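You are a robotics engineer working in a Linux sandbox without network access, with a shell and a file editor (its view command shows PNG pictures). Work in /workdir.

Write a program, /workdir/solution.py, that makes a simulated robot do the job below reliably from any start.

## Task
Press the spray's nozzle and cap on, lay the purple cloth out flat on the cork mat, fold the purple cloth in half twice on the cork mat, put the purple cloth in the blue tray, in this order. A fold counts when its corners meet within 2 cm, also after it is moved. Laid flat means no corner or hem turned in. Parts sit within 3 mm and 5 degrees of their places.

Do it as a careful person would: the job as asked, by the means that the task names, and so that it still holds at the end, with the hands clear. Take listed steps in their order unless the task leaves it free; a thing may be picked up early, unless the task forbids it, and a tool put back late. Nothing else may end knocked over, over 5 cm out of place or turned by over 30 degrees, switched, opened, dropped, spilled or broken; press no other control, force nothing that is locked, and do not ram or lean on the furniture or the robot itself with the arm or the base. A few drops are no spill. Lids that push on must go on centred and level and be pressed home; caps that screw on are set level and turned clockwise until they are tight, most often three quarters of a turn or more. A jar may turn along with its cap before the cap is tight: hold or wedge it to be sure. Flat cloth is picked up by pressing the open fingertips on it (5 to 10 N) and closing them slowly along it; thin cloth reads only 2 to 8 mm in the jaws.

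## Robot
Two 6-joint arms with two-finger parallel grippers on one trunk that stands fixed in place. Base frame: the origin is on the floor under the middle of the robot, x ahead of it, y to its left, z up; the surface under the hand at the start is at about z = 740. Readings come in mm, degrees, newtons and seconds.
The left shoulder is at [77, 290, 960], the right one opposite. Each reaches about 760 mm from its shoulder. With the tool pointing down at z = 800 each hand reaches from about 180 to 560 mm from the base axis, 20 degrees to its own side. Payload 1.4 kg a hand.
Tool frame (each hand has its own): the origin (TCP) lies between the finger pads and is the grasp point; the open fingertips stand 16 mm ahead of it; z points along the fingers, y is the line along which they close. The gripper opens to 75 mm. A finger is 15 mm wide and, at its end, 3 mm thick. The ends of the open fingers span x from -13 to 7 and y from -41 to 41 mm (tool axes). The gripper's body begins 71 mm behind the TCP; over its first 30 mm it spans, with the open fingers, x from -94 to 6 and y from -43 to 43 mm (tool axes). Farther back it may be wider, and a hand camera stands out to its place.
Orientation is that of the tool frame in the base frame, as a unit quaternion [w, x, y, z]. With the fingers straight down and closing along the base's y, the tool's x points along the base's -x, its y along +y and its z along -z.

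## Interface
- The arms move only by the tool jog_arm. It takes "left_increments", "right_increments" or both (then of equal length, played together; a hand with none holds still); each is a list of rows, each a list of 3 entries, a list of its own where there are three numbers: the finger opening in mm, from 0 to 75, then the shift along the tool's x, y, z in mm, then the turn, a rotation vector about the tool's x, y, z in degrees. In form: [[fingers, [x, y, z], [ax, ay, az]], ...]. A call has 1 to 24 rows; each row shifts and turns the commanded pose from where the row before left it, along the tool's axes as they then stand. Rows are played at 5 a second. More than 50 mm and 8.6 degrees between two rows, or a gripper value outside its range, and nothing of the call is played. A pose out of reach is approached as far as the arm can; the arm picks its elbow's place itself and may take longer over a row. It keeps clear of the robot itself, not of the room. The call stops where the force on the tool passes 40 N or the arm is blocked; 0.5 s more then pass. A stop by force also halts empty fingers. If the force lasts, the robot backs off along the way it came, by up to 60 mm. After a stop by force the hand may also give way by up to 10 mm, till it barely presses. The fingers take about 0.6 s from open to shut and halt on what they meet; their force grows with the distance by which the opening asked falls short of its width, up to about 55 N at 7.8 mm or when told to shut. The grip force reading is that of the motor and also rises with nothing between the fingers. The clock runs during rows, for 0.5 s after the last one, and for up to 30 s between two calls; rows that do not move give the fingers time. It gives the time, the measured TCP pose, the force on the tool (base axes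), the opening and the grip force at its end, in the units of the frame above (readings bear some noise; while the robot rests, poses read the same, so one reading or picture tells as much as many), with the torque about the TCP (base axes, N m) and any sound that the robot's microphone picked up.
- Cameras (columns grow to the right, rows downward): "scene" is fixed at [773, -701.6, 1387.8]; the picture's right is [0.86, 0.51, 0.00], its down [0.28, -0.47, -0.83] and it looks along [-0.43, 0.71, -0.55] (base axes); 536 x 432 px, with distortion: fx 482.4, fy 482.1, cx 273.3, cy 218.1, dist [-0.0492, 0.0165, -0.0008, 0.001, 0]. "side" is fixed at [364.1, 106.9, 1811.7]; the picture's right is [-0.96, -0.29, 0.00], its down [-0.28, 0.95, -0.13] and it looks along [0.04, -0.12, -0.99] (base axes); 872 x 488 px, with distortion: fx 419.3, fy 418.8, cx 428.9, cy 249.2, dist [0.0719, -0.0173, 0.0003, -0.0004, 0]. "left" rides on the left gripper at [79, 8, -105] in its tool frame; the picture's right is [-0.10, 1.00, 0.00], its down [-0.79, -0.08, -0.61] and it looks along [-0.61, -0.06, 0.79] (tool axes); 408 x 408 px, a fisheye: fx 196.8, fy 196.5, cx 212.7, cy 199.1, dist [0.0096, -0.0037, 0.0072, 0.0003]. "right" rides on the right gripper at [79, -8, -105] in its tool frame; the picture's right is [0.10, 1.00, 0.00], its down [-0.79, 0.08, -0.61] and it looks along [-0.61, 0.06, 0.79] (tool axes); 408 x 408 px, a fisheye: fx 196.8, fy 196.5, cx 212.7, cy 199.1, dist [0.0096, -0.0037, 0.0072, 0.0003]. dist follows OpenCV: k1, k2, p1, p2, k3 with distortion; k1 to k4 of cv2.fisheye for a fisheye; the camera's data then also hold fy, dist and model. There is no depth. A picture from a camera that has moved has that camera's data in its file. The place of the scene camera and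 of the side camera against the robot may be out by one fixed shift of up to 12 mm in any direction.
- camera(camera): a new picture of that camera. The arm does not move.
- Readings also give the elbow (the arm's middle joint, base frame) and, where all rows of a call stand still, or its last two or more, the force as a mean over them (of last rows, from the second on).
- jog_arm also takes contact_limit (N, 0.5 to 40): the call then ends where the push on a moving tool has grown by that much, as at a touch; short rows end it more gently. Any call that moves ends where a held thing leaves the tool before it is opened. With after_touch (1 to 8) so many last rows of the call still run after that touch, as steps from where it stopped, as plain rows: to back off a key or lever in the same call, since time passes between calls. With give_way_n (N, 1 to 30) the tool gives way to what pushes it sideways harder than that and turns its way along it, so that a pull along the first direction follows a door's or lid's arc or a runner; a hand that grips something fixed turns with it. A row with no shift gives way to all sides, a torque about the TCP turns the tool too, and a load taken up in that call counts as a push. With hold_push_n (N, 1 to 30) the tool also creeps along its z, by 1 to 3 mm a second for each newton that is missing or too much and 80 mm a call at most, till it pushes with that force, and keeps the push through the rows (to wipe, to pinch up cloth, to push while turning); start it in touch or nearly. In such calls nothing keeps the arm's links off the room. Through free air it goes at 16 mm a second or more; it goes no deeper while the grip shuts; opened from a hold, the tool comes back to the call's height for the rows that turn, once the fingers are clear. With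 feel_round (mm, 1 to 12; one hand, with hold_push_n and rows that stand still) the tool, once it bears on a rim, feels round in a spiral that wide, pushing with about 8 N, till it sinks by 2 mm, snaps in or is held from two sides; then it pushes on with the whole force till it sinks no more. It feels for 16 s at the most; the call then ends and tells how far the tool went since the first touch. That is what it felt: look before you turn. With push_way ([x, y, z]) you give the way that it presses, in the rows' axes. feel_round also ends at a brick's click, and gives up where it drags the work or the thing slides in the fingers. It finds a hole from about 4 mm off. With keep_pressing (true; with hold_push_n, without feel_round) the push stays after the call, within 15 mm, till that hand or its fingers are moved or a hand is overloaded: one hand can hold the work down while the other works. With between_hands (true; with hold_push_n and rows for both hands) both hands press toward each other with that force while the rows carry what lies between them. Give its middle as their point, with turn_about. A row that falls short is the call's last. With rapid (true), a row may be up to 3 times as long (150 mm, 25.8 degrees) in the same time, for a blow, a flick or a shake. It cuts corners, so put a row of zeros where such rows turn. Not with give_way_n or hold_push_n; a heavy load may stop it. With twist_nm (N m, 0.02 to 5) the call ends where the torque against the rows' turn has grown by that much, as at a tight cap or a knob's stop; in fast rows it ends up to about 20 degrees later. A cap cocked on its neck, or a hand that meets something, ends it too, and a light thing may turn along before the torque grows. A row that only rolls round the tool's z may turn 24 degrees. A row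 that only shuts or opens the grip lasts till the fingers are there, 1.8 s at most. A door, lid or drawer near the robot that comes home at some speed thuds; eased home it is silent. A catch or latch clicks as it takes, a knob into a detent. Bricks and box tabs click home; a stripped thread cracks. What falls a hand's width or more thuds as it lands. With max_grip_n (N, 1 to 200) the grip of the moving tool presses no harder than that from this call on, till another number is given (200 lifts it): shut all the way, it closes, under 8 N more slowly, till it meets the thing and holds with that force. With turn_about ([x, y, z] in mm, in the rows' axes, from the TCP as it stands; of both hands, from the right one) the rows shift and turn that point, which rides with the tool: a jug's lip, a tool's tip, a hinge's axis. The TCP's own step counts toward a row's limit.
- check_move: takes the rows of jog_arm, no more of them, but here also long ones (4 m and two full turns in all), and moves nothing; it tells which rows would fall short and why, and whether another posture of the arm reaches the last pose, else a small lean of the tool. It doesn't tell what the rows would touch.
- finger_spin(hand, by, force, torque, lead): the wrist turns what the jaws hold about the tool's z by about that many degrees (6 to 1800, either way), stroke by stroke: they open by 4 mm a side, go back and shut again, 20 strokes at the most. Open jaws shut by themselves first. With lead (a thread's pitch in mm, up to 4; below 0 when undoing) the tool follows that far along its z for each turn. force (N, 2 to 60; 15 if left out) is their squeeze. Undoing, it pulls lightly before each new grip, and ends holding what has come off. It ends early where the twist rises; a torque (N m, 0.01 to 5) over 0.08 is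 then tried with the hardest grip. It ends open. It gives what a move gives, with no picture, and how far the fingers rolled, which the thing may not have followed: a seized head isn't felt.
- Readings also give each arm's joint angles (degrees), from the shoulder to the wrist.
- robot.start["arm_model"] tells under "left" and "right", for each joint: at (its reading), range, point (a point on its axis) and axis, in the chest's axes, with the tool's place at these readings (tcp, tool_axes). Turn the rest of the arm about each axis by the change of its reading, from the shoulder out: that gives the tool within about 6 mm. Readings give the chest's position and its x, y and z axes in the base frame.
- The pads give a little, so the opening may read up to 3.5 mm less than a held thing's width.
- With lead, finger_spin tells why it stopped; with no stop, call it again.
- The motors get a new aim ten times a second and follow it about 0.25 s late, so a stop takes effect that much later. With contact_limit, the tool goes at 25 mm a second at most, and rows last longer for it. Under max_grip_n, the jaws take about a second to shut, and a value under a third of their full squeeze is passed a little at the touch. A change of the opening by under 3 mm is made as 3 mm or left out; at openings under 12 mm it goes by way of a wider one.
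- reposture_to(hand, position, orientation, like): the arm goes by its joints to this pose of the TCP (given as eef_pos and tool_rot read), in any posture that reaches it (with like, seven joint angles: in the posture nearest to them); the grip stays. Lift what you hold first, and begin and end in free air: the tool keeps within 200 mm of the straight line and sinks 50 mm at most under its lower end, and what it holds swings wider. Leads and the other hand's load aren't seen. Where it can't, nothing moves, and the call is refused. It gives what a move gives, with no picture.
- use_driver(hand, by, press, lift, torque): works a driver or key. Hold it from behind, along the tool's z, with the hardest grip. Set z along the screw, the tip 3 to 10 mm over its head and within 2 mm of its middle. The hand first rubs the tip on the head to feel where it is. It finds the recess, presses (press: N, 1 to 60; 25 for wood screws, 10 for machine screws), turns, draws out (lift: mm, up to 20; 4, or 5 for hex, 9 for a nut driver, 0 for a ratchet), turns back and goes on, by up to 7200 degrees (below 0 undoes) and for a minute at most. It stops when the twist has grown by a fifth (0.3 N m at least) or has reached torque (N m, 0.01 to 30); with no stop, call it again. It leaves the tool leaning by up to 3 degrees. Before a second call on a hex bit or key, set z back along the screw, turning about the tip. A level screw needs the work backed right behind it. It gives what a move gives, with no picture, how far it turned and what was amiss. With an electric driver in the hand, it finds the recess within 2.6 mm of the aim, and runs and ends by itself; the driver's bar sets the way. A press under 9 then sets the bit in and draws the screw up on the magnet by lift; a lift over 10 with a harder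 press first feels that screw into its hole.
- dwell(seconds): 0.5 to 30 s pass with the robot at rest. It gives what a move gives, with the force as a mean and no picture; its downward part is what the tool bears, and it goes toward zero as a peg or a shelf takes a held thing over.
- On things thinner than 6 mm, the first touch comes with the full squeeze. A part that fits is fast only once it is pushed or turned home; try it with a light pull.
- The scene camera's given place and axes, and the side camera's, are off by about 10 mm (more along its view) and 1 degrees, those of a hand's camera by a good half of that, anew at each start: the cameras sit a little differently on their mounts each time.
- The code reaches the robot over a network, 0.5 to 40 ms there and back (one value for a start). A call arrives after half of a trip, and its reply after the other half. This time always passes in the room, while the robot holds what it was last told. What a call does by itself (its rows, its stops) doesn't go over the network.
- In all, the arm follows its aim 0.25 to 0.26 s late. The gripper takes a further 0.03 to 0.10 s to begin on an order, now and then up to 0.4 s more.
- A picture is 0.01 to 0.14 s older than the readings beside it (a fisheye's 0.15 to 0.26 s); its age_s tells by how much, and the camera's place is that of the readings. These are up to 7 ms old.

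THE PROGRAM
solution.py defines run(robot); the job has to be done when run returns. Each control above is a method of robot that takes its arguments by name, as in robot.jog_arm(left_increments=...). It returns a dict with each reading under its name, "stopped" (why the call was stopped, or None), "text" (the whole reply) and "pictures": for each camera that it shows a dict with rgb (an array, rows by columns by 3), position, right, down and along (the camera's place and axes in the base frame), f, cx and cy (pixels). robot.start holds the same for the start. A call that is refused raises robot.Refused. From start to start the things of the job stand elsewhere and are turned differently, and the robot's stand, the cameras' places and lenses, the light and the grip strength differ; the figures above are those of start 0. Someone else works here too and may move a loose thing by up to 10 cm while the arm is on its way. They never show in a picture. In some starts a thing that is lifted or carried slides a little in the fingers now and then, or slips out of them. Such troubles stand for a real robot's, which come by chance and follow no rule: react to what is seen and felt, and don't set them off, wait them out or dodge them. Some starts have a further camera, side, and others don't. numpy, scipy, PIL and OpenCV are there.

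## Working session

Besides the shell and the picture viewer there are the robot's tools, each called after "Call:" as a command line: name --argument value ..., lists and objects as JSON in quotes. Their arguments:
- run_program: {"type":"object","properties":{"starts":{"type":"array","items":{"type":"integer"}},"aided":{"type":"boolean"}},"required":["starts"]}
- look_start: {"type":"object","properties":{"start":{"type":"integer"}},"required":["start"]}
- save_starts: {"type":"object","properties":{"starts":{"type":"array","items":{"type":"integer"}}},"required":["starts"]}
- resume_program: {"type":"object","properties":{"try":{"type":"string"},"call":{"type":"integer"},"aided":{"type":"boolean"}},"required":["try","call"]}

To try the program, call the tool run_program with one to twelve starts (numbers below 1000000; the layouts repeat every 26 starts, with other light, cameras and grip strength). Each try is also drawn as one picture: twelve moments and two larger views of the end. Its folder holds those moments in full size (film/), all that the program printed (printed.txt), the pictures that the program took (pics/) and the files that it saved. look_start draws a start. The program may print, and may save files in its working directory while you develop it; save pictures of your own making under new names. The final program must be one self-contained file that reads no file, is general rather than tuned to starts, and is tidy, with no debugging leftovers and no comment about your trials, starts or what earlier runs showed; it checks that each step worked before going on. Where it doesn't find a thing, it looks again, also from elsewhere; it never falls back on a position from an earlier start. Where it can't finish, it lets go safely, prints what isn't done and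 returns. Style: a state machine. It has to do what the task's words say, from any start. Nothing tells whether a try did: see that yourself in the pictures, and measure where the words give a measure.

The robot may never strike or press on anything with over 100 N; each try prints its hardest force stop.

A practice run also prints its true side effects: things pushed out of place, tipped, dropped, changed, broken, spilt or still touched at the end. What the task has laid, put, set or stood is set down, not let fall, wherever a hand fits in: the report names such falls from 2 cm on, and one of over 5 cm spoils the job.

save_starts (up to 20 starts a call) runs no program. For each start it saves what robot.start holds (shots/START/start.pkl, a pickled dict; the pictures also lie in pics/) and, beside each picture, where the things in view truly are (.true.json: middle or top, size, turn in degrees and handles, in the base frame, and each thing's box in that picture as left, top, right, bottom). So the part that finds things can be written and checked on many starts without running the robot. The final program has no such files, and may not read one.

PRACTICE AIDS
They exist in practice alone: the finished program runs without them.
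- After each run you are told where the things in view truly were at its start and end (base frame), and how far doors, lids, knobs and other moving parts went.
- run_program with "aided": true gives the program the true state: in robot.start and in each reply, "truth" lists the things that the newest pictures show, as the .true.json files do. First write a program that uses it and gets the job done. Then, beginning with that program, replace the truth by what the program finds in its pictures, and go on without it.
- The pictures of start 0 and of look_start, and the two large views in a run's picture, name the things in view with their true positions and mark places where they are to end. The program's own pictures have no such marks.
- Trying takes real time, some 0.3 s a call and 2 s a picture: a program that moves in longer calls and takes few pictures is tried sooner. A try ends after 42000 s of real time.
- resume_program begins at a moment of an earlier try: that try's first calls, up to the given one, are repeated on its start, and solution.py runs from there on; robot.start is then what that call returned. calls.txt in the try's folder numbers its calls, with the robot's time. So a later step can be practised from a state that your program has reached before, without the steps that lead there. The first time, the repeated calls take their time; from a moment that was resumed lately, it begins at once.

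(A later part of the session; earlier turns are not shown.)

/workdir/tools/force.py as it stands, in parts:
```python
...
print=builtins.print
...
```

```bash
cd /workdir && (timeout 200 tools/py tools/force.py 3 spread_cloth flat 2>&1 | tail -5 &  timeout 200 tools/py tools/force.py 4 fold_first flat 2>&1 | tail -5 & timeout 200 tools/py tools/force.py 5 take_end,fold_second stripy 2>&1 | tail -5 & timeout 200 tools/py tools/force.py 6 stow_cloth quarter 2>&1 | tail -5 ; wait); python3 -c "import final; print('ok')"; ls runs | tail -5; df -h /workdir /tmp; du -sh runs; free -g
```

```text
    arc (-25, 18, 15) 0
    down (-25, 18, 15)
    laid (-20, 24, 1)
   GOAL2 [[452.68, 145.91, 0.02, -1.0, -1.0, -0.02], [458.07, -144.61, -0.02, 1.0, -1.0, -0.02]]
>> fold_second -> check_second cpu 0.2
    tow (-30, 12, 0) 0
    tow (-32, 12, 1) 0
    tow (-38, 24, 16) 0
    free (-38, 24, 16) 
>> stow_cloth -> check_tray cpu 2.7
   corner [4,4] 
    down (-87, 12, -5) (61, 8, 1)
    laid (-88, 12, 0) (61, 9, 0)
   GOALS [[508.46, 103.6, -1.0, -0.04, 0.04, -1.0], [519.48, -194.02, -1.0, -0.04, -0.04, 1.0]]
>> fold_first -> check_first cpu 2.7
   rake [('l', 21.0, (2, 22), '[0,-2,-1]', 2.5, 0), ('r', 21.0, (1, 25), '[0,2,-1]', 2.5, 0)]
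    taken (2, 22, -1) (0, 24, 1) 76
   tension 0.0 335 335
   laid 1.0 2.1 251.3 327.8 [((0, 22), (0, 22, -1), (0, 20)), ((-1, 24), (-1, 24, 1), (0, 25))] 8
>> spread_cloth -> look_at_cloth cpu 6.3
ok
143_start89
143_start90
143_start92
143_start96
143_start98
Filesystem      Size  Used Avail Use% Mounted on
/dev/vda        252G   15G   68G  18% /
/dev/vda        252G   15G   68G  18% /
12G	runs
               total        used        free      shared  buff/cache   available
Mem:               3           0           2           0           1           3
Swap:              0           0           0
```

```bash
cd /workdir && du -sh runs/143_start89 runs/143_start90 runs/143_start90/*|head -20; ls runs/143_start90/pics | wc -l; grep -n "append\|\.poses" final.py | head -80
```

```text
56M	runs/143_start89
69M	runs/143_start90
462
381:        found.append([u - 30 + (middle - 24 + column + 0.5) / 4 - 0.5, v - 30 + (top - 12 + first) / 4 - 0.5])
397:        self.poses, self.tips = [], []
434:            self.tips.append(view.local_rays(tips))
435:        information = mat.locate(view, (3.0, 15.0) if len(self.poses) < 6 else (0.6, 3.0))
438:            self.poses.append((q, view.origin, view.axes, np.linalg.cholesky(blurred).T))
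442:        q, origins, axes, weights = (np.array(column) for column in zip(*self.poses))
450:                parts.append((unit(self.tip_points(OPEN, x)) - np.median(self.tips, axis=0)).ravel() / 0.001)
538:            rows.append([float(np.clip(grip, 0.0, OPEN)), shift.tolist(), turn.tolist()])
539:            aims.append((point + axes @ shift, axes @ from_rotvec(turn)))
573:                self.unloaded.append(self.force[2])
599:        if len(self.model.poses) < 80 and all(np.abs(pose[0] - self.q).max() > 5.0 for pose in self.model.poses):
949:                    tried.append(seed.centre)
950:                    found.append(cls.rested(views, mat, seed.centre, (cls.radius / 3.2, 2.0, 1.0, 0.5)))
1054:        options.append((cost.min(), points[cost.argmin()], POSTURES[cost.argmin()]))
1357:                lines.append((corners[k] + shift * out, ways[k] + slope * out))
1567:            options.append((cost + 40.0 * rank + 60.0 * (arm is rig.right), arm, tip, postures))
1661:                ways.append((*rake_postures(holds), holds))
1665:                    options.append((unlike + 0.06 * cost + (0.1 - 0.9 * across) * abs(turn) + pinched * (holds is None), tips, postures, holds))
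1769:            edges.append(np.median(patches[0].argmax(axis)[lines]) if len(lines) else tip[axis])
1809:        rows.append((opening, 2.0, leads[0] * min(k + 1, 3) * share + leads[1] * min(k + 1, 6) / 6.0, share, push * share))
1855:            plans[arm].append(tip_pose(at_height(start, rear) + way * onward + reach / 2.0, turn @ first))
1943:        points.append(middle + rot(2, bearing) @ (start - middle) * level + UP * height)
1944:        postures.append(rot(2, turn) @ leaning(tool_axes(heading(hold.way) + 90.0, first + tilt), hold.way, min(lean, most)))
1961:        views.append(view)
1990:        stages.append(at_height(rig.tray.centre, MAT_Z) + rig.tray.axes @ vec(min(x, 746.0 - rig.tray.centre[0]), y, z))
1994:        turns.append(turns[-1] + np.degrees(np.cross(along(turns[-1]), step)[2] / 125.0))
2015:        filters.append(kernel / kernel[kernel > 0.0].sum())
2051:        points.append(rim[rim.sum(1) < rim.sum(1).min() + 2.0].mean(0))
2072:            options.append((costs.min() + 90.0 * norm(way - wish) + 0.3 * distance, arm, points[costs.argmin()], axes[costs.argmin()]))
2150:            if len(arm.model.poses) < 4:
2166:                views.append(arm.look())
2186:            views.append(peek(arm, part.centre, out + turn))
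2274:        self.areas.append(seen.area)
2428:        if any(len(arm.model.poses) < 4 for arm in rig.arms):
```

```bash
cd /workdir && cp final.py solution.py && ls runs | sed 's/.*start//' | sort -n | uniq | tr '\n' ' '; echo
```

```text
0 1 2 3 4 5 6 7 8 9 10 11 12 13 14 15 16 17 18 19 20 21 22 23 24 25 26 27 28 29 31 32 35 36 37 38 39 41 42 43 45 47 54 56 59 60 61 63 64 66 67 70 71 72 74 76 78 80 82 85 86 87 89 90 91 92 96 98 100 103 104 
```

Call:
run_program --starts '[300,301,302,303,304,305,306,307,308,309,310,311]'

```text
start 300: the program ran to its end; ended at 1958 s after 1202 calls; force stops 0; side effects: none; picture: runs/148_start300/film.png
truly, at the start (base frame, mm): screen spray bottle middle [409.0, -350.0, 797.0], turned 107.0 degrees; black spray nozzle middle [627.0, -317.0, 748.0], turned -90.0 degrees; teal spray cap middle [512.0, -310.0, 753.0], turned -104.0 degrees; purple cloth middle [468.0, 234.0, 758.0], its own corners [[550.0, 239.0, 741.0], [497.0, 161.0, 742.0], [394.0, 242.0, 741.0], [462.0, 338.0, 741.0]], 26% lying open; cork mat top [538.0, -70.0, 743.0], turned -90.0 degrees; blue tray top [733.0, 260.0, 744.0], turned -90.0 degrees; new display middle [491.0, -456.0, 755.0], turned -90.0 degrees; cracked display middle [558.0, -607.0, 775.0], turned -90.0 degrees; small parts board middle [563.0, -456.0, 746.0], turned -90.0 degrees; blue keypad cover middle [558.0, -633.0, 777.0], turned -90.0 degrees
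truly, at the end (base frame, mm): screen spray bottle middle [410.0, -353.0, 797.0], turned 106.0 degrees; teal spray cap middle [410.0, -353.0, 850.0], turned -8.0 degrees; purple cloth middle [739.0, 253.0, 749.0], its own corners [[703.0, 158.0, 748.0], [706.0, 161.0, 746.0], [709.0, 160.0, 745.0], [700.0, 165.0, 751.0]], 26% lying open; cork mat top [538.0, -70.0, 743.0], turned -90.0 degrees; blue tray top [733.0, 260.0, 744.0], turned -90.0 degrees; new display middle [491.0, -456.0, 755.0], turned -90.0 degrees; small parts board middle [563.0, -456.0, 746.0], turned -90.0 degrees
the second fold's corners do not meet: laying it out again
the second fold's corners do not meet: laying it out again
the second fold's corners do not meet: laying it out again
fold_first: the cloth was not carried all the way (stopped in row 8 (left hand): the held thing left the tool; the commanded pose is now the measured one)
the first fold's corners do not meet: laying it out again
the second fold's corners do not meet: laying it out again
The nozzle and the cap are on, and the cloth lies in the tray, folded twice.

start 301: the program ran to its end; ended at 1231 s after 854 calls; force stops 0; side effects: none; picture: runs/148_start301/film.png
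truly, at the start (base frame, mm): screen spray bottle middle [508.0, -315.0, 797.0], turned 51.0 degrees; black spray nozzle middle [395.0, -326.0, 748.0], turned -157.0 degrees; teal spray cap middle [304.0, -304.0, 753.0], turned -119.0 degrees; purple cloth middle [384.0, 272.0, 759.0], its own corners [[462.0, 310.0, 755.0], [441.0, 230.0, 741.0], [299.0, 249.0, 741.0], [301.0, 367.0, 751.0]], 29% lying open; cork mat top [438.0, -70.0, 743.0], turned -90.0 degrees; blue tray top [633.0, 260.0, 744.0], turned -90.0 degrees; new display middle [391.0, -456.0, 755.0], turned -90.0 degrees; cracked display middle [458.0, -607.0, 775.0], turned -90.0 degrees; small parts board middle [463.0, -456.0, 746.0], turned -90.0 degrees; blue keypad cover middle [458.0, -633.0, 777.0], turned -90.0 degrees; blue tray middle [633.0, 260.0, 755.0], turned -90.0 degrees
truly, at the end (base frame, mm): screen spray bottle middle [508.0, -315.0, 797.0], turned 51.0 degrees; teal spray cap middle [508.0, -315.0, 850.0], turned 148.0 degrees; purple cloth middle [633.0, 254.0, 748.0], its own corners [[605.0, 163.0, 757.0], [591.0, 166.0, 745.0], [587.0, 171.0, 747.0], [588.0, 159.0, 745.0]], 27% lying open; cork mat top [438.0, -70.0, 743.0], turned -90.0 degrees; blue tray top [633.0, 260.0, 744.0], turned -90.0 degrees; new display middle [391.0, -456.0, 755.0], turned -90.0 degrees; small parts board middle [463.0, -456.0, 746.0], turned -90.0 degrees; blue tray middle [633.0, 260.0, 755.0], turned -90.0 degrees; cracked display middle [458.0, -607.0, 775.0], turned -90.0 degrees
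turn_part: the cap is not where it was seen
the second fold's corners do not meet: laying it out again
spread_cloth: stopped in row 1 (left hand): the arm was blocked (arm near the other arm); the commanded pose is now the measured one
spread_cloth: stopped in row 1 (left hand): the arm was blocked (arm near the other arm); the commanded pose is now the measured one
spread_cloth: stopped in row 1 (left hand): the arm was blocked (arm near the other arm); the commanded pose is now the measured one
spread_cloth: stopped in row 1 (left hand): the arm was blocked (arm near the other arm); the commanded pose is now the measured one
fetch_cloth: the left hand did not get over the cloth
spread_cloth: stopped in row 1 (left hand): the arm was blocked (arm near the other arm); the commanded pose is now the measured one
the second fold's corners do not meet: laying it out again
The nozzle and the cap are on, and the cloth lies in the tray, folded twice.

start 302: the program ran to its end; ended at 8666 s after 4912 calls; force stops 0; side effects: none; picture: runs/148_start302/film.png
truly, at the start (base frame, mm): screen spray bottle middle [425.0, -261.0, 797.0], turned 76.0 degrees; black spray nozzle middle [394.0, -315.0, 748.0], turned -15.0 degrees; teal spray cap middle [343.0, -309.0, 753.0], turned 44.0 degrees; purple cloth middle [433.0, 327.0, 758.0], its own corners [[515.0, 338.0, 750.0], [482.0, 263.0, 742.0], [354.0, 322.0, 741.0], [360.0, 437.0, 741.0]], 29% lying open; cork mat top [488.0, -20.0, 743.0], turned -90.0 degrees; blue tray top [683.0, 310.0, 744.0], turned -90.0 degrees; new display middle [441.0, -406.0, 755.0], turned -90.0 degrees; cracked display middle [508.0, -557.0, 775.0], turned -90.0 degrees; blue keypad cover middle [508.0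, -583.0, 777.0], turned -90.0 degrees; small parts board middle [513.0, -406.0, 746.0], turned -90.0 degrees
truly, at the end (base frame, mm): screen spray bottle middle [425.0, -260.0, 797.0], turned 76.0 degrees; teal spray cap middle [425.0, -260.0, 850.0], turned 163.0 degrees; purple cloth middle [681.0, 315.0, 748.0], its own corners [[620.0, 242.0, 750.0], [618.0, 231.0, 747.0], [625.0, 233.0, 758.0], [625.0, 239.0, 749.0]], 27% lying open; cork mat top [488.0, -20.0, 743.0], turned -90.0 degrees; blue tray top [683.0, 312.0, 744.0], turned -90.0 degrees; new display middle [441.0, -406.0, 755.0], turned -90.0 degrees; small parts board middle [513.0, -406.0, 746.0], turned -90.0 degrees; cracked display middle [508.0, -557.0, 775.0], turned -90.0 degrees; blue keypad cover middle [508.0, -583.0, 777.0], turned -90.0 degrees
stow_cloth: the fingers did not get the cloth
the cloth does not lie folded in the tray: laying it out again
the second fold's corners do not meet: laying it out again
the first fold's corners do not meet: laying it out again
spread_cloth: the fingers did not get the cloth
the first fold's corners do not meet: laying it out again
the second fold's corners do not meet: laying it out again
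the cloth does not lie folded in the tray: laying it out again
spread_cloth: the fingers did not get the cloth
the second fold's corners do not meet: laying it out again
the first fold's corners do not meet: laying it out again
the second fold's corners do not meet: laying it out again
the first fold's corners do not meet: laying it out again
the cloth does not lie folded in the tray: laying it out again
the first fold's corners do not meet: laying it out again
the second fold's corners do not meet: laying it out again
the first fold's corners do not meet: laying it out again
the first fold's corners do not meet: laying it out again
the first fold's corners do not meet: laying it out again
the second fold's corners do not meet: laying it out again
the cloth does not lie folded in the tray: laying it out again
the first fold's corners do not meet: laying it out again
the first fold's corners do not meet: laying it out again
the first fold's corners do not meet: laying it out again
the first fold's corners do not meet: laying it out again
the second fold's corners do not meet: laying it out again
the first fold's corners do not meet: laying it out again
the second fold's corners do not meet: laying it out again
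the first fold's corners do not meet: laying it out again
the first fold's corners do not meet: laying it out again
the cloth does not lie folded in the tray: laying it out again
the second fold's corners do not meet: laying it out again
the first fold's corners do not meet: laying it out again
the first fold's corners do not meet: laying it out again
stow_cloth: the fingers did not get the cloth
the cloth does not lie folded in the tray: laying it out again
spread_cloth: the fingers did not get the cloth
the first fold's corners do not meet: laying it out again
The nozzle and the cap are on, and the cloth lies in the tray, folded twice.

start 303: the program ran to its end; ended at 1324 s after 877 calls; force stops 0; side effects: none; picture: runs/148_start303/film.png
truly, at the start (base frame, mm): screen spray bottle middle [410.0, -359.0, 797.0], turned -82.0 degrees; black spray nozzle middle [466.0, -319.0, 748.0], turned 95.0 degrees; teal spray cap middle [761.0, -252.0, 753.0], turned 161.0 degrees; purple cloth middle [463.0, 263.0, 758.0], its own corners [[533.0, 300.0, 741.0], [535.0, 210.0, 747.0], [393.0, 216.0, 741.0], [375.0, 354.0, 741.0]], 28% lying open; cork mat top [538.0, -70.0, 743.0], turned -90.0 degrees; blue tray top [733.0, 260.0, 744.0], turned -90.0 degrees; new display middle [491.0, -456.0, 755.0], turned -90.0 degrees; cracked display middle [558.0, -607.0, 775.0], turned -90.0 degrees; small parts board middle [563.0, -456.0, 746.0], turned -90.0 degrees; blue keypad cover middle [558.0, -633.0, 777.0], turned -90.0 degrees
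truly, at the end (base frame, mm): screen spray bottle middle [410.0, -359.0, 797.0], turned -82.0 degrees; teal spray cap middle [410.0, -359.0, 850.0], turned 65.0 degrees; purple cloth middle [734.0, 265.0, 749.0], its own corners [[689.0, 179.0, 751.0], [694.0, 171.0, 751.0], [700.0, 175.0, 758.0], [695.0, 178.0, 751.0]], 26% lying open; cork mat top [538.0, -70.0, 743.0], turned -90.0 degrees; blue tray top [735.0, 262.0, 744.0], turned -90.0 degrees; new display middle [491.0, -456.0, 755.0], turned -90.0 degrees; small parts board middle [563.0, -456.0, 746.0], turned -90.0 degrees
the second fold's corners do not meet: laying it out again
the first fold's corners do not meet: laying it out again
The nozzle and the cap are on, and the cloth lies in the tray, folded twice.

start 304: the program ran to its end; ended at 9495 s after 5351 calls; force stops 1, the hardest at 40 N; side effects: none; picture: runs/148_start304/film.png
truly, at the start (base frame, mm): screen spray bottle middle [549.0, -191.0, 797.0], turned 0.0 degrees; black spray nozzle middle [313.0, -230.0, 748.0], turned 25.0 degrees; teal spray cap middle [471.0, -261.0, 753.0], turned 61.0 degrees; purple cloth middle [378.0, 318.0, 758.0], its own corners [[451.0, 364.0, 742.0], [455.0, 282.0, 743.0], [314.0, 261.0, 741.0], [305.0, 397.0, 741.0]], 29% lying open; cork mat top [438.0, 30.0, 743.0], turned -90.0 degrees; blue tray top [633.0, 360.0, 744.0], turned -90.0 degrees; new display middle [391.0, -356.0, 755.0], turned -90.0 degrees; steel display retainer middle [458.0, -507.0, 775.0], turned -90.0 degrees; cracked display middle [458.0, -507.0, 775.0], turned -90.0 degrees; blue keypad cover middle [458.0, -533.0, 777.0], turned -90.0 degrees; small parts board middle [463.0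, -356.0, 746.0], turned -90.0 degrees; red scrap tray middle [463.0, -701.0, 752.0], turned -90.0 degrees
truly, at the end (base frame, mm): screen spray bottle middle [511.0, -253.0, 761.0], turned -25.0 degrees; teal spray cap middle [489.0, -301.0, 761.0], turned -25.0 degrees; purple cloth middle [630.0, 365.0, 749.0], its own corners [[573.0, 288.0, 750.0], [585.0, 280.0, 746.0], [578.0, 282.0, 753.0], [573.0, 293.0, 745.0]], 26% lying open; cork mat top [438.0, 30.0, 743.0], turned -90.0 degrees; blue tray top [633.0, 360.0, 744.0], turned -90.0 degrees; new display middle [391.0, -356.0, 755.0], turned -90.0 degrees; small parts board middle [463.0, -356.0, 746.0], turned -90.0 degrees; steel display retainer middle [458.0, -507.0, 775.0], turned -90.0 degrees; cracked display middle [458.0, -507.0, 775.0], turned -90.0 degrees; blue keypad cover middle [458.0, -533.0, 777.0], turned -90.0 degrees; blue tray middle [633.0, 360.0, 755.0], turned -90.0 degrees
ot meet: laying it out again
spread_cloth: the cloth left the fingers
the first fold's corners do not meet: laying it out again
open_strip: the cloth was not carried all the way (stopped in row 4 (right hand): the held thing left the tool; the commanded pose is now the measured one)
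spread_cloth: the fingers did not get the cloth
spread_cloth: the fingers did not get the cloth
the first fold's corners do not meet: laying it out again
spread_cloth: the fingers did not get the cloth
the first fold's corners do not meet: laying it out again
take_end: the cloth's corners are out of reach
take_end: the cloth's corners are out of reach
take_end: the cloth's corners are out of reach
the once folded cloth's end could not be taken: laying it out again
the first fold's corners do not meet: laying it out again
spread_cloth: the fingers did not get the cloth
the first fold's corners do not meet: laying it out again
the first fold's corners do not meet: laying it out again
the second fold's corners do not meet: laying it out again
spread_cloth: the cloth was not carried all the way (stopped in row 12 (right hand): the held thing left the tool; the commanded pose is now the measured one)
spread_cloth: the cloth was not carried all the way (stopped in row 4 (right hand): the held thing left the tool; the commanded pose is now the measured one)
spread_cloth: the cloth was not carried all the way (stopped in row 11 (left hand): the held thing left the tool; the commanded pose is now the measured one)
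the second fold's corners do not meet: laying it out again
the first fold's corners do not meet: laying it out again
the first fold's corners do not meet: laying it out again
the first fold's corners do not meet: laying it out again
the second fold's corners do not meet: laying it out again
the second fold's corners do not meet: laying it out again
the second fold's corners do not meet: laying it out again
spread_cloth: the cloth's corners are out of reach
recover: there is no clear way for the arms
recover: there is no clear way for the arms
recover: there is no clear way for the arms
recover: there is no clear way for the arms
recover: there is no clear way for the arms
the first fold's corners do not meet: laying it out again
the first fold's corners do not meet: laying it out again
the second fold's corners do not meet: laying it out again
the first fold's corners do not meet: laying it out again
The nozzle and the cap are on, and the cloth lies in the tray, folded twice.

start 305: the program ran to its end; ended at 7279 s after 4253 calls; force stops 0; side effects: none; picture: runs/148_start305/film.png
truly, at the start (base frame, mm): screen spray bottle middle [672.0, -320.0, 797.0], turned -100.0 degrees; black spray nozzle middle [499.0, -357.0, 748.0], turned 76.0 degrees; teal spray cap middle [399.0, -345.0, 753.0], turned -159.0 degrees; purple cloth middle [443.0, 278.0, 760.0], its own corners [[512.0, 337.0, 746.0], [509.0, 250.0, 741.0], [369.0, 229.0, 741.0], [363.0, 367.0, 741.0]], 28% lying open; cork mat top [488.0, -70.0, 743.0], turned -90.0 degrees; blue tray top [683.0, 260.0, 744.0], turned -90.0 degrees; new display middle [441.0, -456.0, 755.0], turned -90.0 degrees; cracked display middle [508.0, -607.0, 775.0], turned -90.0 degrees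; small parts board middle [513.0, -456.0, 746.0], turned -90.0 degrees; blue keypad cover middle [508.0, -633.0, 777.0], turned -90.0 degrees
truly, at the end (base frame, mm): screen spray bottle middle [680.0, -323.0, 797.0], turned -99.0 degrees; teal spray cap middle [680.0, -323.0, 850.0], turned 82.0 degrees; purple cloth middle [687.0, 263.0, 750.0], its own corners [[640.0, 177.0, 755.0], [645.0, 176.0, 761.0], [639.0, 181.0, 747.0], [645.0, 186.0, 748.0]], 26% lying open; cork mat top [488.0, -70.0, 743.0], turned -90.0 degrees; blue tray top [683.0, 260.0, 744.0], turned -90.0 degrees; new display middle [441.0, -456.0, 755.0], turned -90.0 degrees; small parts board middle [513.0, -456.0, 746.0], turned -90.0 degrees
the second fold's corners do not meet: laying it out again
the first fold's corners do not meet: laying it out again
the first fold's corners do not meet: laying it out again
the first fold's corners do not meet: laying it out again
the second fold's corners do not meet: laying it out again
the cloth does not lie folded in the tray: laying it out again
the second fold's corners do not meet: laying it out again
the second fold's corners do not meet: laying it out again
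the second fold's corners do not meet: laying it out again
the first fold's corners do not meet: laying it out again
the first fold's corners do not meet: laying it out again
the second fold's corners do not meet: laying it out again
the first fold's corners do not meet: laying it out again
the first fold's corners do not meet: laying it out again
the first fold's corners do not meet: laying it out again
the first fold's corners do not meet: laying it out again
the first fold's corners do not meet: laying it out again
the second fold's corners do not meet: laying it out again
the cloth does not lie folded in the tray: laying it out again
spread_cloth: the fingers did not get the cloth
the second fold's corners do not meet: laying it out again
fold_first: the cloth was not carried all the way (it left the fingers)
the first fold's corners do not meet: laying it out again
the first fold's corners do not meet: laying it out again
the first fold's corners do not meet: laying it out again
the second fold's corners do not meet: laying it out again
the first fold's corners do not meet: laying it out again
The nozzle and the cap are on, and the cloth lies in the tray, folded twice.

start 306: the program ran to its end; ended at 3080 s after 1863 calls; force stops 128, the hardest at 72 N; side effects: cl cloth is still touched; picture: runs/148_start306/film.png
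truly, at the start (base frame, mm): screen spray bottle middle [487.0, -238.0, 797.0], turned 52.0 degrees; black spray nozzle middle [279.0, -306.0, 748.0], turned 18.0 degrees; teal spray cap middle [318.0, -258.0, 753.0], turned 170.0 degrees; purple cloth middle [396.0, 328.0, 759.0], its own corners [[471.0, 355.0, 751.0], [472.0, 278.0, 745.0], [331.0, 305.0, 741.0], [322.0, 425.0, 741.0]], 29% lying open; cork mat top [438.0, 30.0, 743.0], turned -90.0 degrees; blue tray top [633.0, 360.0, 744.0], turned -90.0 degrees; new display middle [391.0, -356.0, 755.0], turned -90.0 degrees; cracked display middle [458.0, -507.0, 775.0], turned -90.0 degrees; blue keypad cover middle [458.0, -533.0, 777.0], turned -90.0 degrees; small parts board middle [463.0, -356.0, 746.0], turned -90.0 degrees; red scrap tray middle [463.0, -701.0, 752.0], turned -90.0 degrees
truly, at the end (base frame, mm): screen spray bottle middle [488.0, -237.0, 797.0], turned 52.0 degrees; teal spray cap middle [488.0, -237.0, 850.0], turned 139.0 degrees; purple cloth middle [381.0, 183.0, 768.0], its own corners [[341.0, 113.0, 744.0], [404.0, 152.0, 756.0], [406.0, 193.0, 746.0], [309.0, 194.0, 744.0]], 18% lying open; cork mat top [438.0, 30.0, 743.0], turned -90.0 degrees; blue tray top [633.0, 360.0, 744.0], turned -90.0 degrees; new display middle [391.0, -356.0, 755.0], turned -90.0 degrees; small parts board middle [463.0, -356.0, 746.0], turned -90.0 degrees; blue tray middle [633.0, 360.0, 755.0], turned -90.0 degrees; cracked display middle [458.0, -507.0, 775.0], turned -90.0 degrees; blue keypad cover middle [458.0, -533.0, 777.0], turned -90.0 degrees
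fetch_cloth: stopped in row 6 (left hand): the force on the tool passed its limit at 45 N (the readings are from after the stop); the commanded pose is now the measured one
recover: stopped in row 3 (left hand): the force on the tool passed its limit at 49 N (the readings are from after the stop); the commanded pose is now the measured one
recover: stopped in row 4 (left hand): the force on the tool passed its limit at 50 N (the readings are from after the stop); the commanded pose is now the measured one
recover: stopped in row 4 (left hand): the force on the tool passed its limit at 51 N (the readings are from after the stop); the commanded pose is now the measured one
recover: stopped in row 4 (left hand): the force on the tool passed its limit at 52 N (the readings are from after the stop); the commanded pose is now the measured one
recover: stopped in row 4 (left hand): the force on the tool passed its limit at 52 N (the readings are from after the stop); the commanded pose is now the measured one
fetch_cloth: stopped in row 5 (left hand): the force on the tool passed its limit at 50 N (the readings are from after the stop); the commanded pose is now the measured one
recover: stopped in row 4 (left hand): the force on the tool passed its limit at 50 N (the readings are from after the stop); the commanded pose is now the measured one
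recover: stopped in row 4 (left hand): the force on the tool passed its limit at 57 N (the readings are from after the stop); the commanded pose is now the measured one
recover: stopped in row 4 (left hand): the force on the tool passed its limit at 54 N (the readings are from after the stop); the commanded pose is now the measured one
recover: stopped in row 4 (left hand): the force on the tool passed its limit at 51 N (the readings are from after the stop); the commanded pose is now the measured one
recover: stopped in row 4 (left hand): the force on the tool passed its limit at 59 N (the readings are from after the stop); the commanded pose is now the measured one
fetch_cloth: stopped in row 7 (left hand): the force on the tool passed its limit at 54 N (the readings are from after the stop); the commanded pose is now the measured one
The hands could not be got clear: stopped in row 3 (left hand): the force on the tool passed its limit at 61 N (the readings are from after the stop); the commanded pose is now the measured one
Not done: the cloth does not lie folded twice in the tray (recovering did not work in 150 goes).

start 307: the program ran to its end; ended at 4090 s after 2471 calls; force stops 0; side effects: none; picture: runs/148_start307/film.png
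truly, at the start (base frame, mm): screen spray bottle middle [459.0, -352.0, 797.0], turned 105.0 degrees; black spray nozzle middle [360.0, -349.0, 748.0], turned -110.0 degrees; teal spray cap middle [541.0, -288.0, 753.0], turned -133.0 degrees; purple cloth middle [468.0, 273.0, 759.0], its own corners [[557.0, 279.0, 749.0], [516.0, 208.0, 741.0], [399.0, 274.0, 741.0], [425.0, 387.0, 741.0]], 31% lying open; cork mat top [538.0, -70.0, 743.0], turned -90.0 degrees; blue tray top [733.0, 260.0, 744.0], turned -90.0 degrees; new display middle [491.0, -456.0, 755.0], turned -90.0 degrees; cracked display middle [558.0, -607.0, 775.0], turned -90.0 degrees; blue keypad cover middle [558.0, -633.0, 777.0], turned -90.0 degrees; small parts board middle [563.0, -456.0, 746.0], turned -90.0 degrees
truly, at the end (base frame, mm): screen spray bottle middle [460.0, -352.0, 797.0], turned 105.0 degrees; teal spray cap middle [460.0, -352.0, 850.0], turned 77.0 degrees; purple cloth middle [726.0, 261.0, 748.0], its own corners [[697.0, 171.0, 757.0], [693.0, 173.0, 752.0], [689.0, 174.0, 752.0], [693.0, 165.0, 751.0]], 27% lying open; cork mat top [538.0, -70.0, 743.0], turned -90.0 degrees; blue tray top [733.0, 263.0, 744.0], turned -91.0 degrees; new display middle [491.0, -456.0, 755.0], turned -90.0 degrees; small parts board middle [563.0, -456.0, 746.0], turned -90.0 degrees
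inspect_part: the cap is not where it was seen
turn_part: the cap slipped out of the fingers
push_part: the cap slipped out of the fingers
push_part: the cap slipped out of the fingers
spread_cloth: the fingers did not get the cloth
the second fold's corners do not meet: laying it out again
the first fold's corners do not meet: laying it out again
the first fold's corners do not meet: laying it out again
the first fold's corners do not meet: laying it out again
the first fold's corners do not meet: laying it out again
open_strip: the cloth was not carried all the way (stopped in row 4 (right hand): the held thing left the tool; the commanded pose is now the measured one)
the second fold's corners do not meet: laying it out again
the first fold's corners do not meet: laying it out again
the cloth does not lie folded in the tray: laying it out again
the second fold's corners do not meet: laying it out again
the first fold's corners do not meet: laying it out again
the first fold's corners do not meet: laying it out again
the first fold's corners do not meet: laying it out again
the first fold's corners do not meet: laying it out again
The nozzle and the cap are on, and the cloth lies in the tray, folded twice.

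start 308: the program ran to its end; ended at 958 s after 646 calls; force stops 0; side effects: none; picture: runs/148_start308/film.png
truly, at the start (base frame, mm): screen spray bottle middle [430.0, -356.0, 797.0], turned 12.0 degrees; black spray nozzle middle [617.0, -338.0, 748.0], turned -179.0 degrees; teal spray cap middle [500.0, -283.0, 753.0], turned -92.0 degrees; purple cloth middle [455.0, 290.0, 759.0], its own corners [[534.0, 314.0, 741.0], [505.0, 236.0, 741.0], [391.0, 260.0, 742.0], [380.0, 394.0, 741.0]], 28% lying open; cork mat top [538.0, -70.0, 743.0], turned -90.0 degrees; blue tray top [733.0, 260.0, 744.0], turned -90.0 degrees; new display middle [491.0, -456.0, 755.0], turned -90.0 degrees; cracked display middle [558.0, -607.0, 775.0], turned -90.0 degrees; blue keypad cover middle [558.0, -633.0, 777.0], turned -90.0 degrees; small parts board middle [563.0, -456.0, 746.0], turned -90.0 degrees
truly, at the end (base frame, mm): screen spray bottle middle [429.0, -355.0, 797.0], turned 12.0 degrees; teal spray cap middle [429.0, -355.0, 850.0], turned 67.0 degrees; purple cloth middle [725.0, 255.0, 750.0], its own corners [[690.0, 166.0, 746.0], [698.0, 160.0, 745.0], [697.0, 159.0, 746.0], [697.0, 164.0, 745.0]], 26% lying open; cork mat top [538.0, -70.0, 743.0], turned -90.0 degrees; blue tray top [733.0, 260.0, 744.0], turned -90.0 degrees; new display middle [491.0, -456.0, 755.0], turned -90.0 degrees; small parts board middle [563.0, -456.0, 746.0], turned -90.0 degrees
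take_part: the nozzle is not where it was seen
spread_cloth: the fingers did not get the cloth
The nozzle and the cap are on, and the cloth lies in the tray, folded twice.

start 309: the program ran to its end; ended at 717 s after 562 calls; force stops 0; side effects: none; picture: runs/148_start309/film.png
truly, at the start (base frame, mm): screen spray bottle middle [651.0, -265.0, 797.0], turned -25.0 degrees; black spray nozzle middle [417.0, -266.0, 748.0], turned 79.0 degrees; teal spray cap middle [362.0, -373.0, 753.0], turned -176.0 degrees; purple cloth middle [456.0, 296.0, 758.0], its own corners [[540.0, 304.0, 741.0], [505.0, 225.0, 747.0], [371.0, 290.0, 741.0], [473.0, 379.0, 744.0]], 26% lying open; cork mat top [488.0, -20.0, 743.0], turned -90.0 degrees; blue tray top [683.0, 310.0, 744.0], turned -90.0 degrees; new display middle [441.0, -406.0, 755.0], turned -90.0 degrees; steel display retainer middle [508.0, -557.0, 775.0], turned -90.0 degrees; cracked display middle [508.0, -557.0, 775.0], turned -90.0 degrees; blue keypad cover middle [508.0, -583.0, 777.0], turned -90.0 degrees; small parts board middle [513.0, -406.0, 746.0], turned -90.0 degrees
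truly, at the end (base frame, mm): screen spray bottle middle [576.0, -269.0, 761.0], turned -87.0 degrees; black spray nozzle middle [575.0, -232.0, 747.0], turned -36.0 degrees; teal spray cap middle [362.0, -373.0, 753.0], turned -176.0 degrees; purple cloth middle [456.0, 296.0, 758.0], its own corners [[540.0, 304.0, 741.0], [505.0, 225.0, 747.0], [371.0, 290.0, 741.0], [473.0, 379.0, 744.0]], 26% lying open; cork mat top [488.0, -20.0, 743.0], turned -90.0 degrees; blue tray top [683.0, 310.0, 744.0], turned -90.0 degrees; small parts board middle [513.0, -406.0, 746.0], turned -90.0 degrees; new display middle [441.0, -406.0, 755.0], turned -90.0 degrees; steel display retainer middle [508.0, -557.0, 775.0], turned -90.0 degrees; cracked display middle [508.0, -557.0, 775.0], turned -90.0 degrees; blue keypad cover middle [508.0, -583.0, 777.0], turned -90.0 degrees; keypad cellphone leaflet middle [747.0, -583.0, 873.0], turned -90.0 degrees
push_part: the bottle has moved
push_part: the part did not go on the bottle
check_part: the nozzle is not on the bottle
inspect_part: the nozzle is not where it was seen
inspect_part: the nozzle is not where it was seen
inspect_part: the nozzle is not where it was seen
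inspect_part: the nozzle is not where it was seen
inspect_part: the nozzle is not where it was seen
inspect_part: the nozzle is not where it was seen
inspect_part: the nozzle is not where it was seen
inspect_part: the nozzle is not where it was seen
inspect_part: the nozzle is not where it was seen
inspect_part: the nozzle is not where it was seen
inspect_part: the nozzle is not where it was seen
inspect_part: the nozzle is not where it was seen
inspect_part: the nozzle is not where it was seen
Not done: the nozzle is not on, the cap is not on, the cloth does not lie folded twice in the tray (putting the nozzle on did not work in 16 goes).

start 310: the program ran to its end; ended at 4453 s after 2666 calls; force stops 0; side effects: none; picture: runs/148_start310/film.png
truly, at the start (base frame, mm): screen spray bottle middle [491.0, -282.0, 797.0], turned 170.0 degrees; black spray nozzle middle [416.0, -315.0, 748.0], turned -79.0 degrees; teal spray cap middle [336.0, -268.0, 753.0], turned 73.0 degrees; purple cloth middle [449.0, 335.0, 761.0], its own corners [[523.0, 326.0, 750.0], [482.0, 254.0, 746.0], [388.0, 341.0, 741.0], [456.0, 446.0, 741.0]], 25% lying open; cork mat top [488.0, -20.0, 743.0], turned -90.0 degrees; blue tray top [683.0, 310.0, 744.0], turned -90.0 degrees; new display middle [441.0, -406.0, 755.0], turned -90.0 degrees; small parts board middle [513.0, -406.0, 746.0], turned -90.0 degrees
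truly, at the end (base frame, mm): screen spray bottle middle [491.0, -283.0, 797.0], turned 170.0 degrees; teal spray cap middle [491.0, -283.0, 850.0], turned -13.0 degrees; purple cloth middle [659.0, 326.0, 748.0], its own corners [[596.0, 256.0, 755.0], [585.0, 260.0, 745.0], [584.0, 260.0, 752.0], [587.0, 260.0, 757.0]], 26% lying open; cork mat top [488.0, -20.0, 743.0], turned -90.0 degrees; blue tray top [683.0, 310.0, 744.0], turned -90.0 degrees; new display middle [441.0, -406.0, 755.0], turned -90.0 degrees; small parts board middle [513.0, -406.0, 746.0], turned -90.0 degrees; cracked display middle [508.0, -557.0, 775.0], turned -90.0 degrees; blue keypad cover middle [508.0, -583.0, 777.0], turned -90.0 degrees
take_part: the nozzle is not where it was seen
turn_part: the cap slipped out of the fingers
the second fold's corners do not meet: laying it out again
spread_cloth: the cloth left the fingers
the cloth does not lie folded in the tray: laying it out again
spread_cloth: the cloth is not where it was seen
the first fold's corners do not meet: laying it out again
the first fold's corners do not meet: laying it out again
the second fold's corners do not meet: laying it out again
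the first fold's corners do not meet: laying it out again
the second fold's corners do not meet: laying it out again
the second fold's corners do not meet: laying it out again
the second fold's corners do not meet: laying it out again
the cloth does not lie folded in the tray: laying it out again
the first fold's corners do not meet: laying it out again
the first fold's corners do not meet: laying it out again
the cloth does not lie folded in the tray: laying it out again
the first fold's corners do not meet: laying it out again
spread_cloth: the fingers did not get the cloth
spread_cloth: the cloth was not carried all the way (stopped in row 4 (left hand): the held thing left the tool; the commanded pose is now the measured one)
stow_cloth: the fingers did not get the cloth
The nozzle and the cap are on, and the cloth lies in the tray, folded twice.

start 311: the program ran to its end; ended at 1534 s after 1001 calls; force stops 0; side effects: none; picture: runs/148_start311/film.png
truly, at the start (base frame, mm): screen spray bottle middle [569.0, -258.0, 797.0], turned -57.0 degrees; black spray nozzle middle [456.0, -266.0, 748.0], turned 65.0 degrees; teal spray cap middle [392.0, -280.0, 753.0], turned 72.0 degrees; purple cloth middle [419.0, 310.0, 760.0], its own corners [[486.0, 360.0, 741.0], [466.0, 270.0, 741.0], [346.0, 292.0, 741.0], [361.0, 407.0, 742.0]], 25% lying open; cork mat top [488.0, -20.0, 743.0], turned -90.0 degrees; blue tray top [683.0, 310.0, 744.0], turned -90.0 degrees; new display middle [441.0, -406.0, 755.0], turned -90.0 degrees; cracked display middle [508.0, -557.0, 775.0], turned -90.0 degrees; blue keypad cover middle [508.0, -583.0, 777.0], turned -90.0 degrees; small parts board middle [513.0, -406.0, 746.0], turned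 -90.0 degrees
truly, at the end (base frame, mm): screen spray bottle middle [571.0, -259.0, 797.0], turned -56.0 degrees; teal spray cap middle [571.0, -259.0, 850.0], turned -120.0 degrees; purple cloth middle [670.0, 318.0, 748.0], its own corners [[619.0, 237.0, 757.0], [617.0, 236.0, 750.0], [616.0, 236.0, 751.0], [615.0, 235.0, 757.0]], 26% lying open; cork mat top [488.0, -20.0, 743.0], turned -90.0 degrees; blue tray top [683.0, 310.0, 744.0], turned -90.0 degrees; new display middle [441.0, -406.0, 755.0], turned -90.0 degrees; small parts board middle [513.0, -406.0, 746.0], turned -90.0 degrees; cracked display middle [508.0, -557.0, 775.0], turned -90.0 degrees; blue keypad cover middle [508.0, -583.0, 777.0], turned -90.0 degrees
the first fold's corners do not meet: laying it out again
the second fold's corners do not meet: laying it out again
the first fold's corners do not meet: laying it out again
the second fold's corners do not meet: laying it out again
The nozzle and the cap are on, and the cloth lies in the tray, folded twice.
```

```bash
cd /workdir; ls runs/148_start309 runs/148_start309/film; cat runs/148_start306/printed.txt | cut -c1-200 | head -30; echo; cat runs/148_start304/printed.txt | cut -c1-160 | head -30; head -c 1500 runs/148_start309/calls.txt; cat tools/calls.py
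```

```text
runs/148_start309:
calls.txt
film
film.png
pics
printed.txt
solution.py

runs/148_start309/film:
00_0s.png
01_27s.png
02_75s.png
03_113s.png
04_173s.png
05_239s.png
06_351s.png
07_434s.png
08_492s.png
09_548s.png
10_633s.png
11_717s.png
spread_cloth: the cloth was not carried all the way (stopped in row 3 (left hand): the held thing left the tool; the commanded pose is now the measured one)
recover: stopped in row 14 (right hand): the force on the tool passed its limit at 50 N (the readings are from after the stop); the commanded pose is now the measured one
recover: the cloth was not carried all the way (stopped in row 8 (right hand): the held thing left the tool; the commanded pose is now the measured one)
spread_cloth: stopped in row 19 (left hand): the force on the tool passed its limit at 49 N (the readings are from after the stop); the commanded pose is now the measured one
spread_cloth: the fingers did not get the cloth
spread_cloth: the cloth was not carried all the way (stopped in row 12 (right hand): the held thing left the tool; the commanded pose is now the measured one)
spread_cloth: stopped in row 12 (left hand): the force on the tool passed its limit at 46 N (the readings are from after the stop); the commanded pose is now the measured one
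spread_cloth: stopped in row 6 (left hand): the force on the tool passed its limit at 50 N (the readings are from after the stop); the commanded pose is now the measured one
recover: the cloth was not carried all the way (stopped in row 17 (right hand): the held thing left the tool; the commanded pose is now the measured one)
fetch_cloth: stopped in row 24 (left hand): the force on the tool passed its limit at 46 N (the readings are from after the stop); the commanded pose is now the measured one
recover: stopped in row 7 (left hand): the force on the tool passed its limit at 48 N (the readings are from after the stop); the commanded pose is now the measured one
recover: stopped in row 7 (left hand): the force on the tool passed its limit at 46 N (the readings are from after the stop); the commanded pose is now the measured one
fetch_cloth: stopped in row 9 (left hand): the force on the tool passed its limit at 55 N (the readings are from after the stop); the commanded pose is now the measured one
recover: stopped in row 4 (left hand): the force on the tool passed its limit at 56 N (the readings are from after the stop); the commanded pose is now the measured one
recover: stopped in row 4 (left hand): the force on the tool passed its limit at 56 N (the readings are from after the stop); the commanded pose is now the measured one
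recover: stopped in row 4 (left hand): the force on the tool passed its limit at 49 N (the readings are from after the stop); the commanded pose is now the measured one
recover: stopped in row 4 (left hand): the force on the tool passed its limit at 49 N (the readings are from after the stop); the commanded pose is now the measured one
recover: stopped in row 3 (left hand): the force on the tool passed its limit at 57 N (the readings are from after the stop); the commanded pose is now the measured one
fetch_cloth: stopped in row 9 (left hand): the force on the tool passed its limit at 58 N (the readings are from after the stop); the commanded pose is now the measured one
recover: stopped in row 4 (left hand): the force on the tool passed its limit at 61 N (the readings are from after the stop); the commanded pose is now the measured one
recover: stopped in row 3 (left hand): the force on the tool passed its limit at 55 N (the readings are from after the stop); the commanded pose is now the measured one
recover: stopped in row 3 (left hand): the force on the tool passed its limit at 55 N (the readings are from after the stop); the commanded pose is now the measured one
recover: stopped in row 3 (left hand): the force on the tool passed its limit at 57 N (the readings are from after the stop); the commanded pose is now the measured one
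recover: stopped in row 3 (left hand): the force on the tool passed its limit at 54 N (the readings are from after the stop); the commanded pose is now the measured one
fetch_cloth: stopped in row 10 (left hand): the force on the tool passed its limit at 58 N (the readings are from after the stop); the commanded pose is now the measured one
recover: stopped in row 3 (left hand): the force on the tool passed its limit at 50 N (the readings are from after the stop); the commanded pose is now the measured one
spread_cloth: stopped in row 5 (left hand): the force on the tool passed its limit at 52 N (the readings are from after the stop); the commanded pose is now the measured one
spread_cloth: stopped in row 12 (right hand): the force on the tool passed its limit at 42 N (the readings are from after the stop); the commanded pose is now the measured one
spread_cloth: the cloth was not carried all the way (stopped in row 5 (left hand): the held thing left the tool; the commanded pose is now the measured one)
recover: stopped in row 21 (right hand): the force on the tool passed its limit at 44 N (the readings are from after the stop); the commanded pose is now the measured one

spread_cloth: the fingers did not get the cloth
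the second fold's corners do not meet: laying it out again
take_end: the fingers did not get both layers
the first fold's corners do not meet: laying it out again
take_end: the cloth's corners are out of reach
take_end: the cloth's corners are out of reach
take_end: the cloth's corners are out of reach
the once folded cloth's end could not be taken: laying it out again
the first fold's corners do not meet: laying it out again
spread_cloth: stopped in row 11 (left hand): the force on the tool passed its limit at 40 N (the readings are from after the stop); the commanded pose is now th
the second fold's corners do not meet: laying it out again
the first fold's corners do not meet: laying it out again
the cloth does not lie folded in the tray: laying it out again
the second fold's corners do not meet: laying it out again
spread_cloth: the cloth left the fingers
the first fold's corners do not meet: laying it out again
open_strip: the cloth was not carried all the way (stopped in row 4 (right hand): the held thing left the tool; the commanded pose is now the measured one)
spread_cloth: the fingers did not get the cloth
spread_cloth: the fingers did not get the cloth
the first fold's corners do not meet: laying it out again
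spread_cloth: the fingers did not get the cloth
the first fold's corners do not meet: laying it out again
take_end: the cloth's corners are out of reach
take_end: the cloth's corners are out of reach
take_end: the cloth's corners are out of reach
the once folded cloth's end could not be taken: laying it out again
the first fold's corners do not meet: laying it out again
spread_cloth: the fingers did not get the cloth
the first fold's corners do not meet: laying it out again
the first fold's corners do not meet: laying it out again
1 0.1 s camera
2 0.1 s camera
3 2.6 s jog_arm
4 4.3 s jog_arm
5 5.2 s jog_arm
6 5.3 s camera
7 7.1 s jog_arm
8 8.0 s jog_arm
9 8.1 s camera
10 10.9 s jog_arm
11 11.9 s jog_arm
12 11.9 s camera
13 15.6 s jog_arm
14 16.5 s jog_arm
15 16.5 s camera
16 20.8 s jog_arm
17 21.7 s jog_arm
18 21.7 s camera
19 24.6 s jog_arm
20 25.5 s jog_arm
21 25.5 s camera
22 27.4 s jog_arm
23 28.3 s jog_arm
24 28.3 s camera
25 30.7 s jog_arm
26 32.0 s jog_arm
27 33.0 s jog_arm
28 33.0 s camera
29 35.0 s jog_arm
30 35.9 s jog_arm
31 35.9 s camera
32 38.9 s jog_arm
33 39.8 s jog_arm
34 39.8 s camera
35 43.5 s jog_arm
36 44.4 s jog_arm
37 44.5 s camera
38 48.7 s jog_arm
39 49.7 s jog_arm
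40 49.7 s camera
41 52.5 s jog_arm
42 53.5 s jog_arm
43 53.5 s camera
44 55.4 s jog_arm
45 56.3 s jog_arm
46 56.3 s camera
47 58.0 s jog_arm
48 58.0 s camera
49 59.2 s jog_arm
50 60.1 s jog_arm
51 60.1 s camera
52 62.5 s jog_arm
53 63.4 s jog_arm
54 63.4 s camera
55 66.5 s jog_arm
56 67.4 s jog_arm
57 67.4 s camera
58 75.0 s jog_arm
59 75.9 s jog_arm
60 75.9 s camera
61 78.8 s jog_arm
62 79.8 s jog_arm
63 79.8 s camera
64 82.2 s jog_arm
65 83.1 s jog_arm
66 83.1 s camera
67 84.4 s jog_arm
68 85.3 s jog_arm
69 85.3 s camera
70 86.6 s jog_arm
71 87.6 s jog_arm
72 87.6 s camera
73 88.9 s jog_arm
74 90.0 s jog_arm
75 91.2 s jog_arm
76 92.3 s jog_arm
77 93.4 s jog_arm
78 94.6 s jog_arm
79 95.7 s jog_arm
80 96.8 s jog_arm
81 97.8 s jog_arm
82 97.8 s camera
83 99.5 s jog_arm
84 100.4 s jog_arm
85 100.5 s camera
86 102.4 s joimport pickle,sys,numpy as np
st,calls=pickle.load(open(f'runs/{sys.argv[1]}/calls.pkl','rb'))
for n,name,k,r in calls:
    if int(sys.argv[2])<=n<=int(sys.argv[3]):
        print(n,r['t'],{a[0]:len(b) if isinstance(b,list) else b for a,b in k.items()},*[(s[0],np.round(r[s+'_eef_pos']).astype(int).tolist(),np.round(np.delete(r[s+'_joint angles'],2)).astype(int).tolist(),r[s+'_grip_width'],np.round(r[s+'_ft_force']).astype(int).tolist()) for s in ('left','right') if s+'_increments' in k],(r.get('stopped') or '')[:70],r.get('heard') or '')
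```

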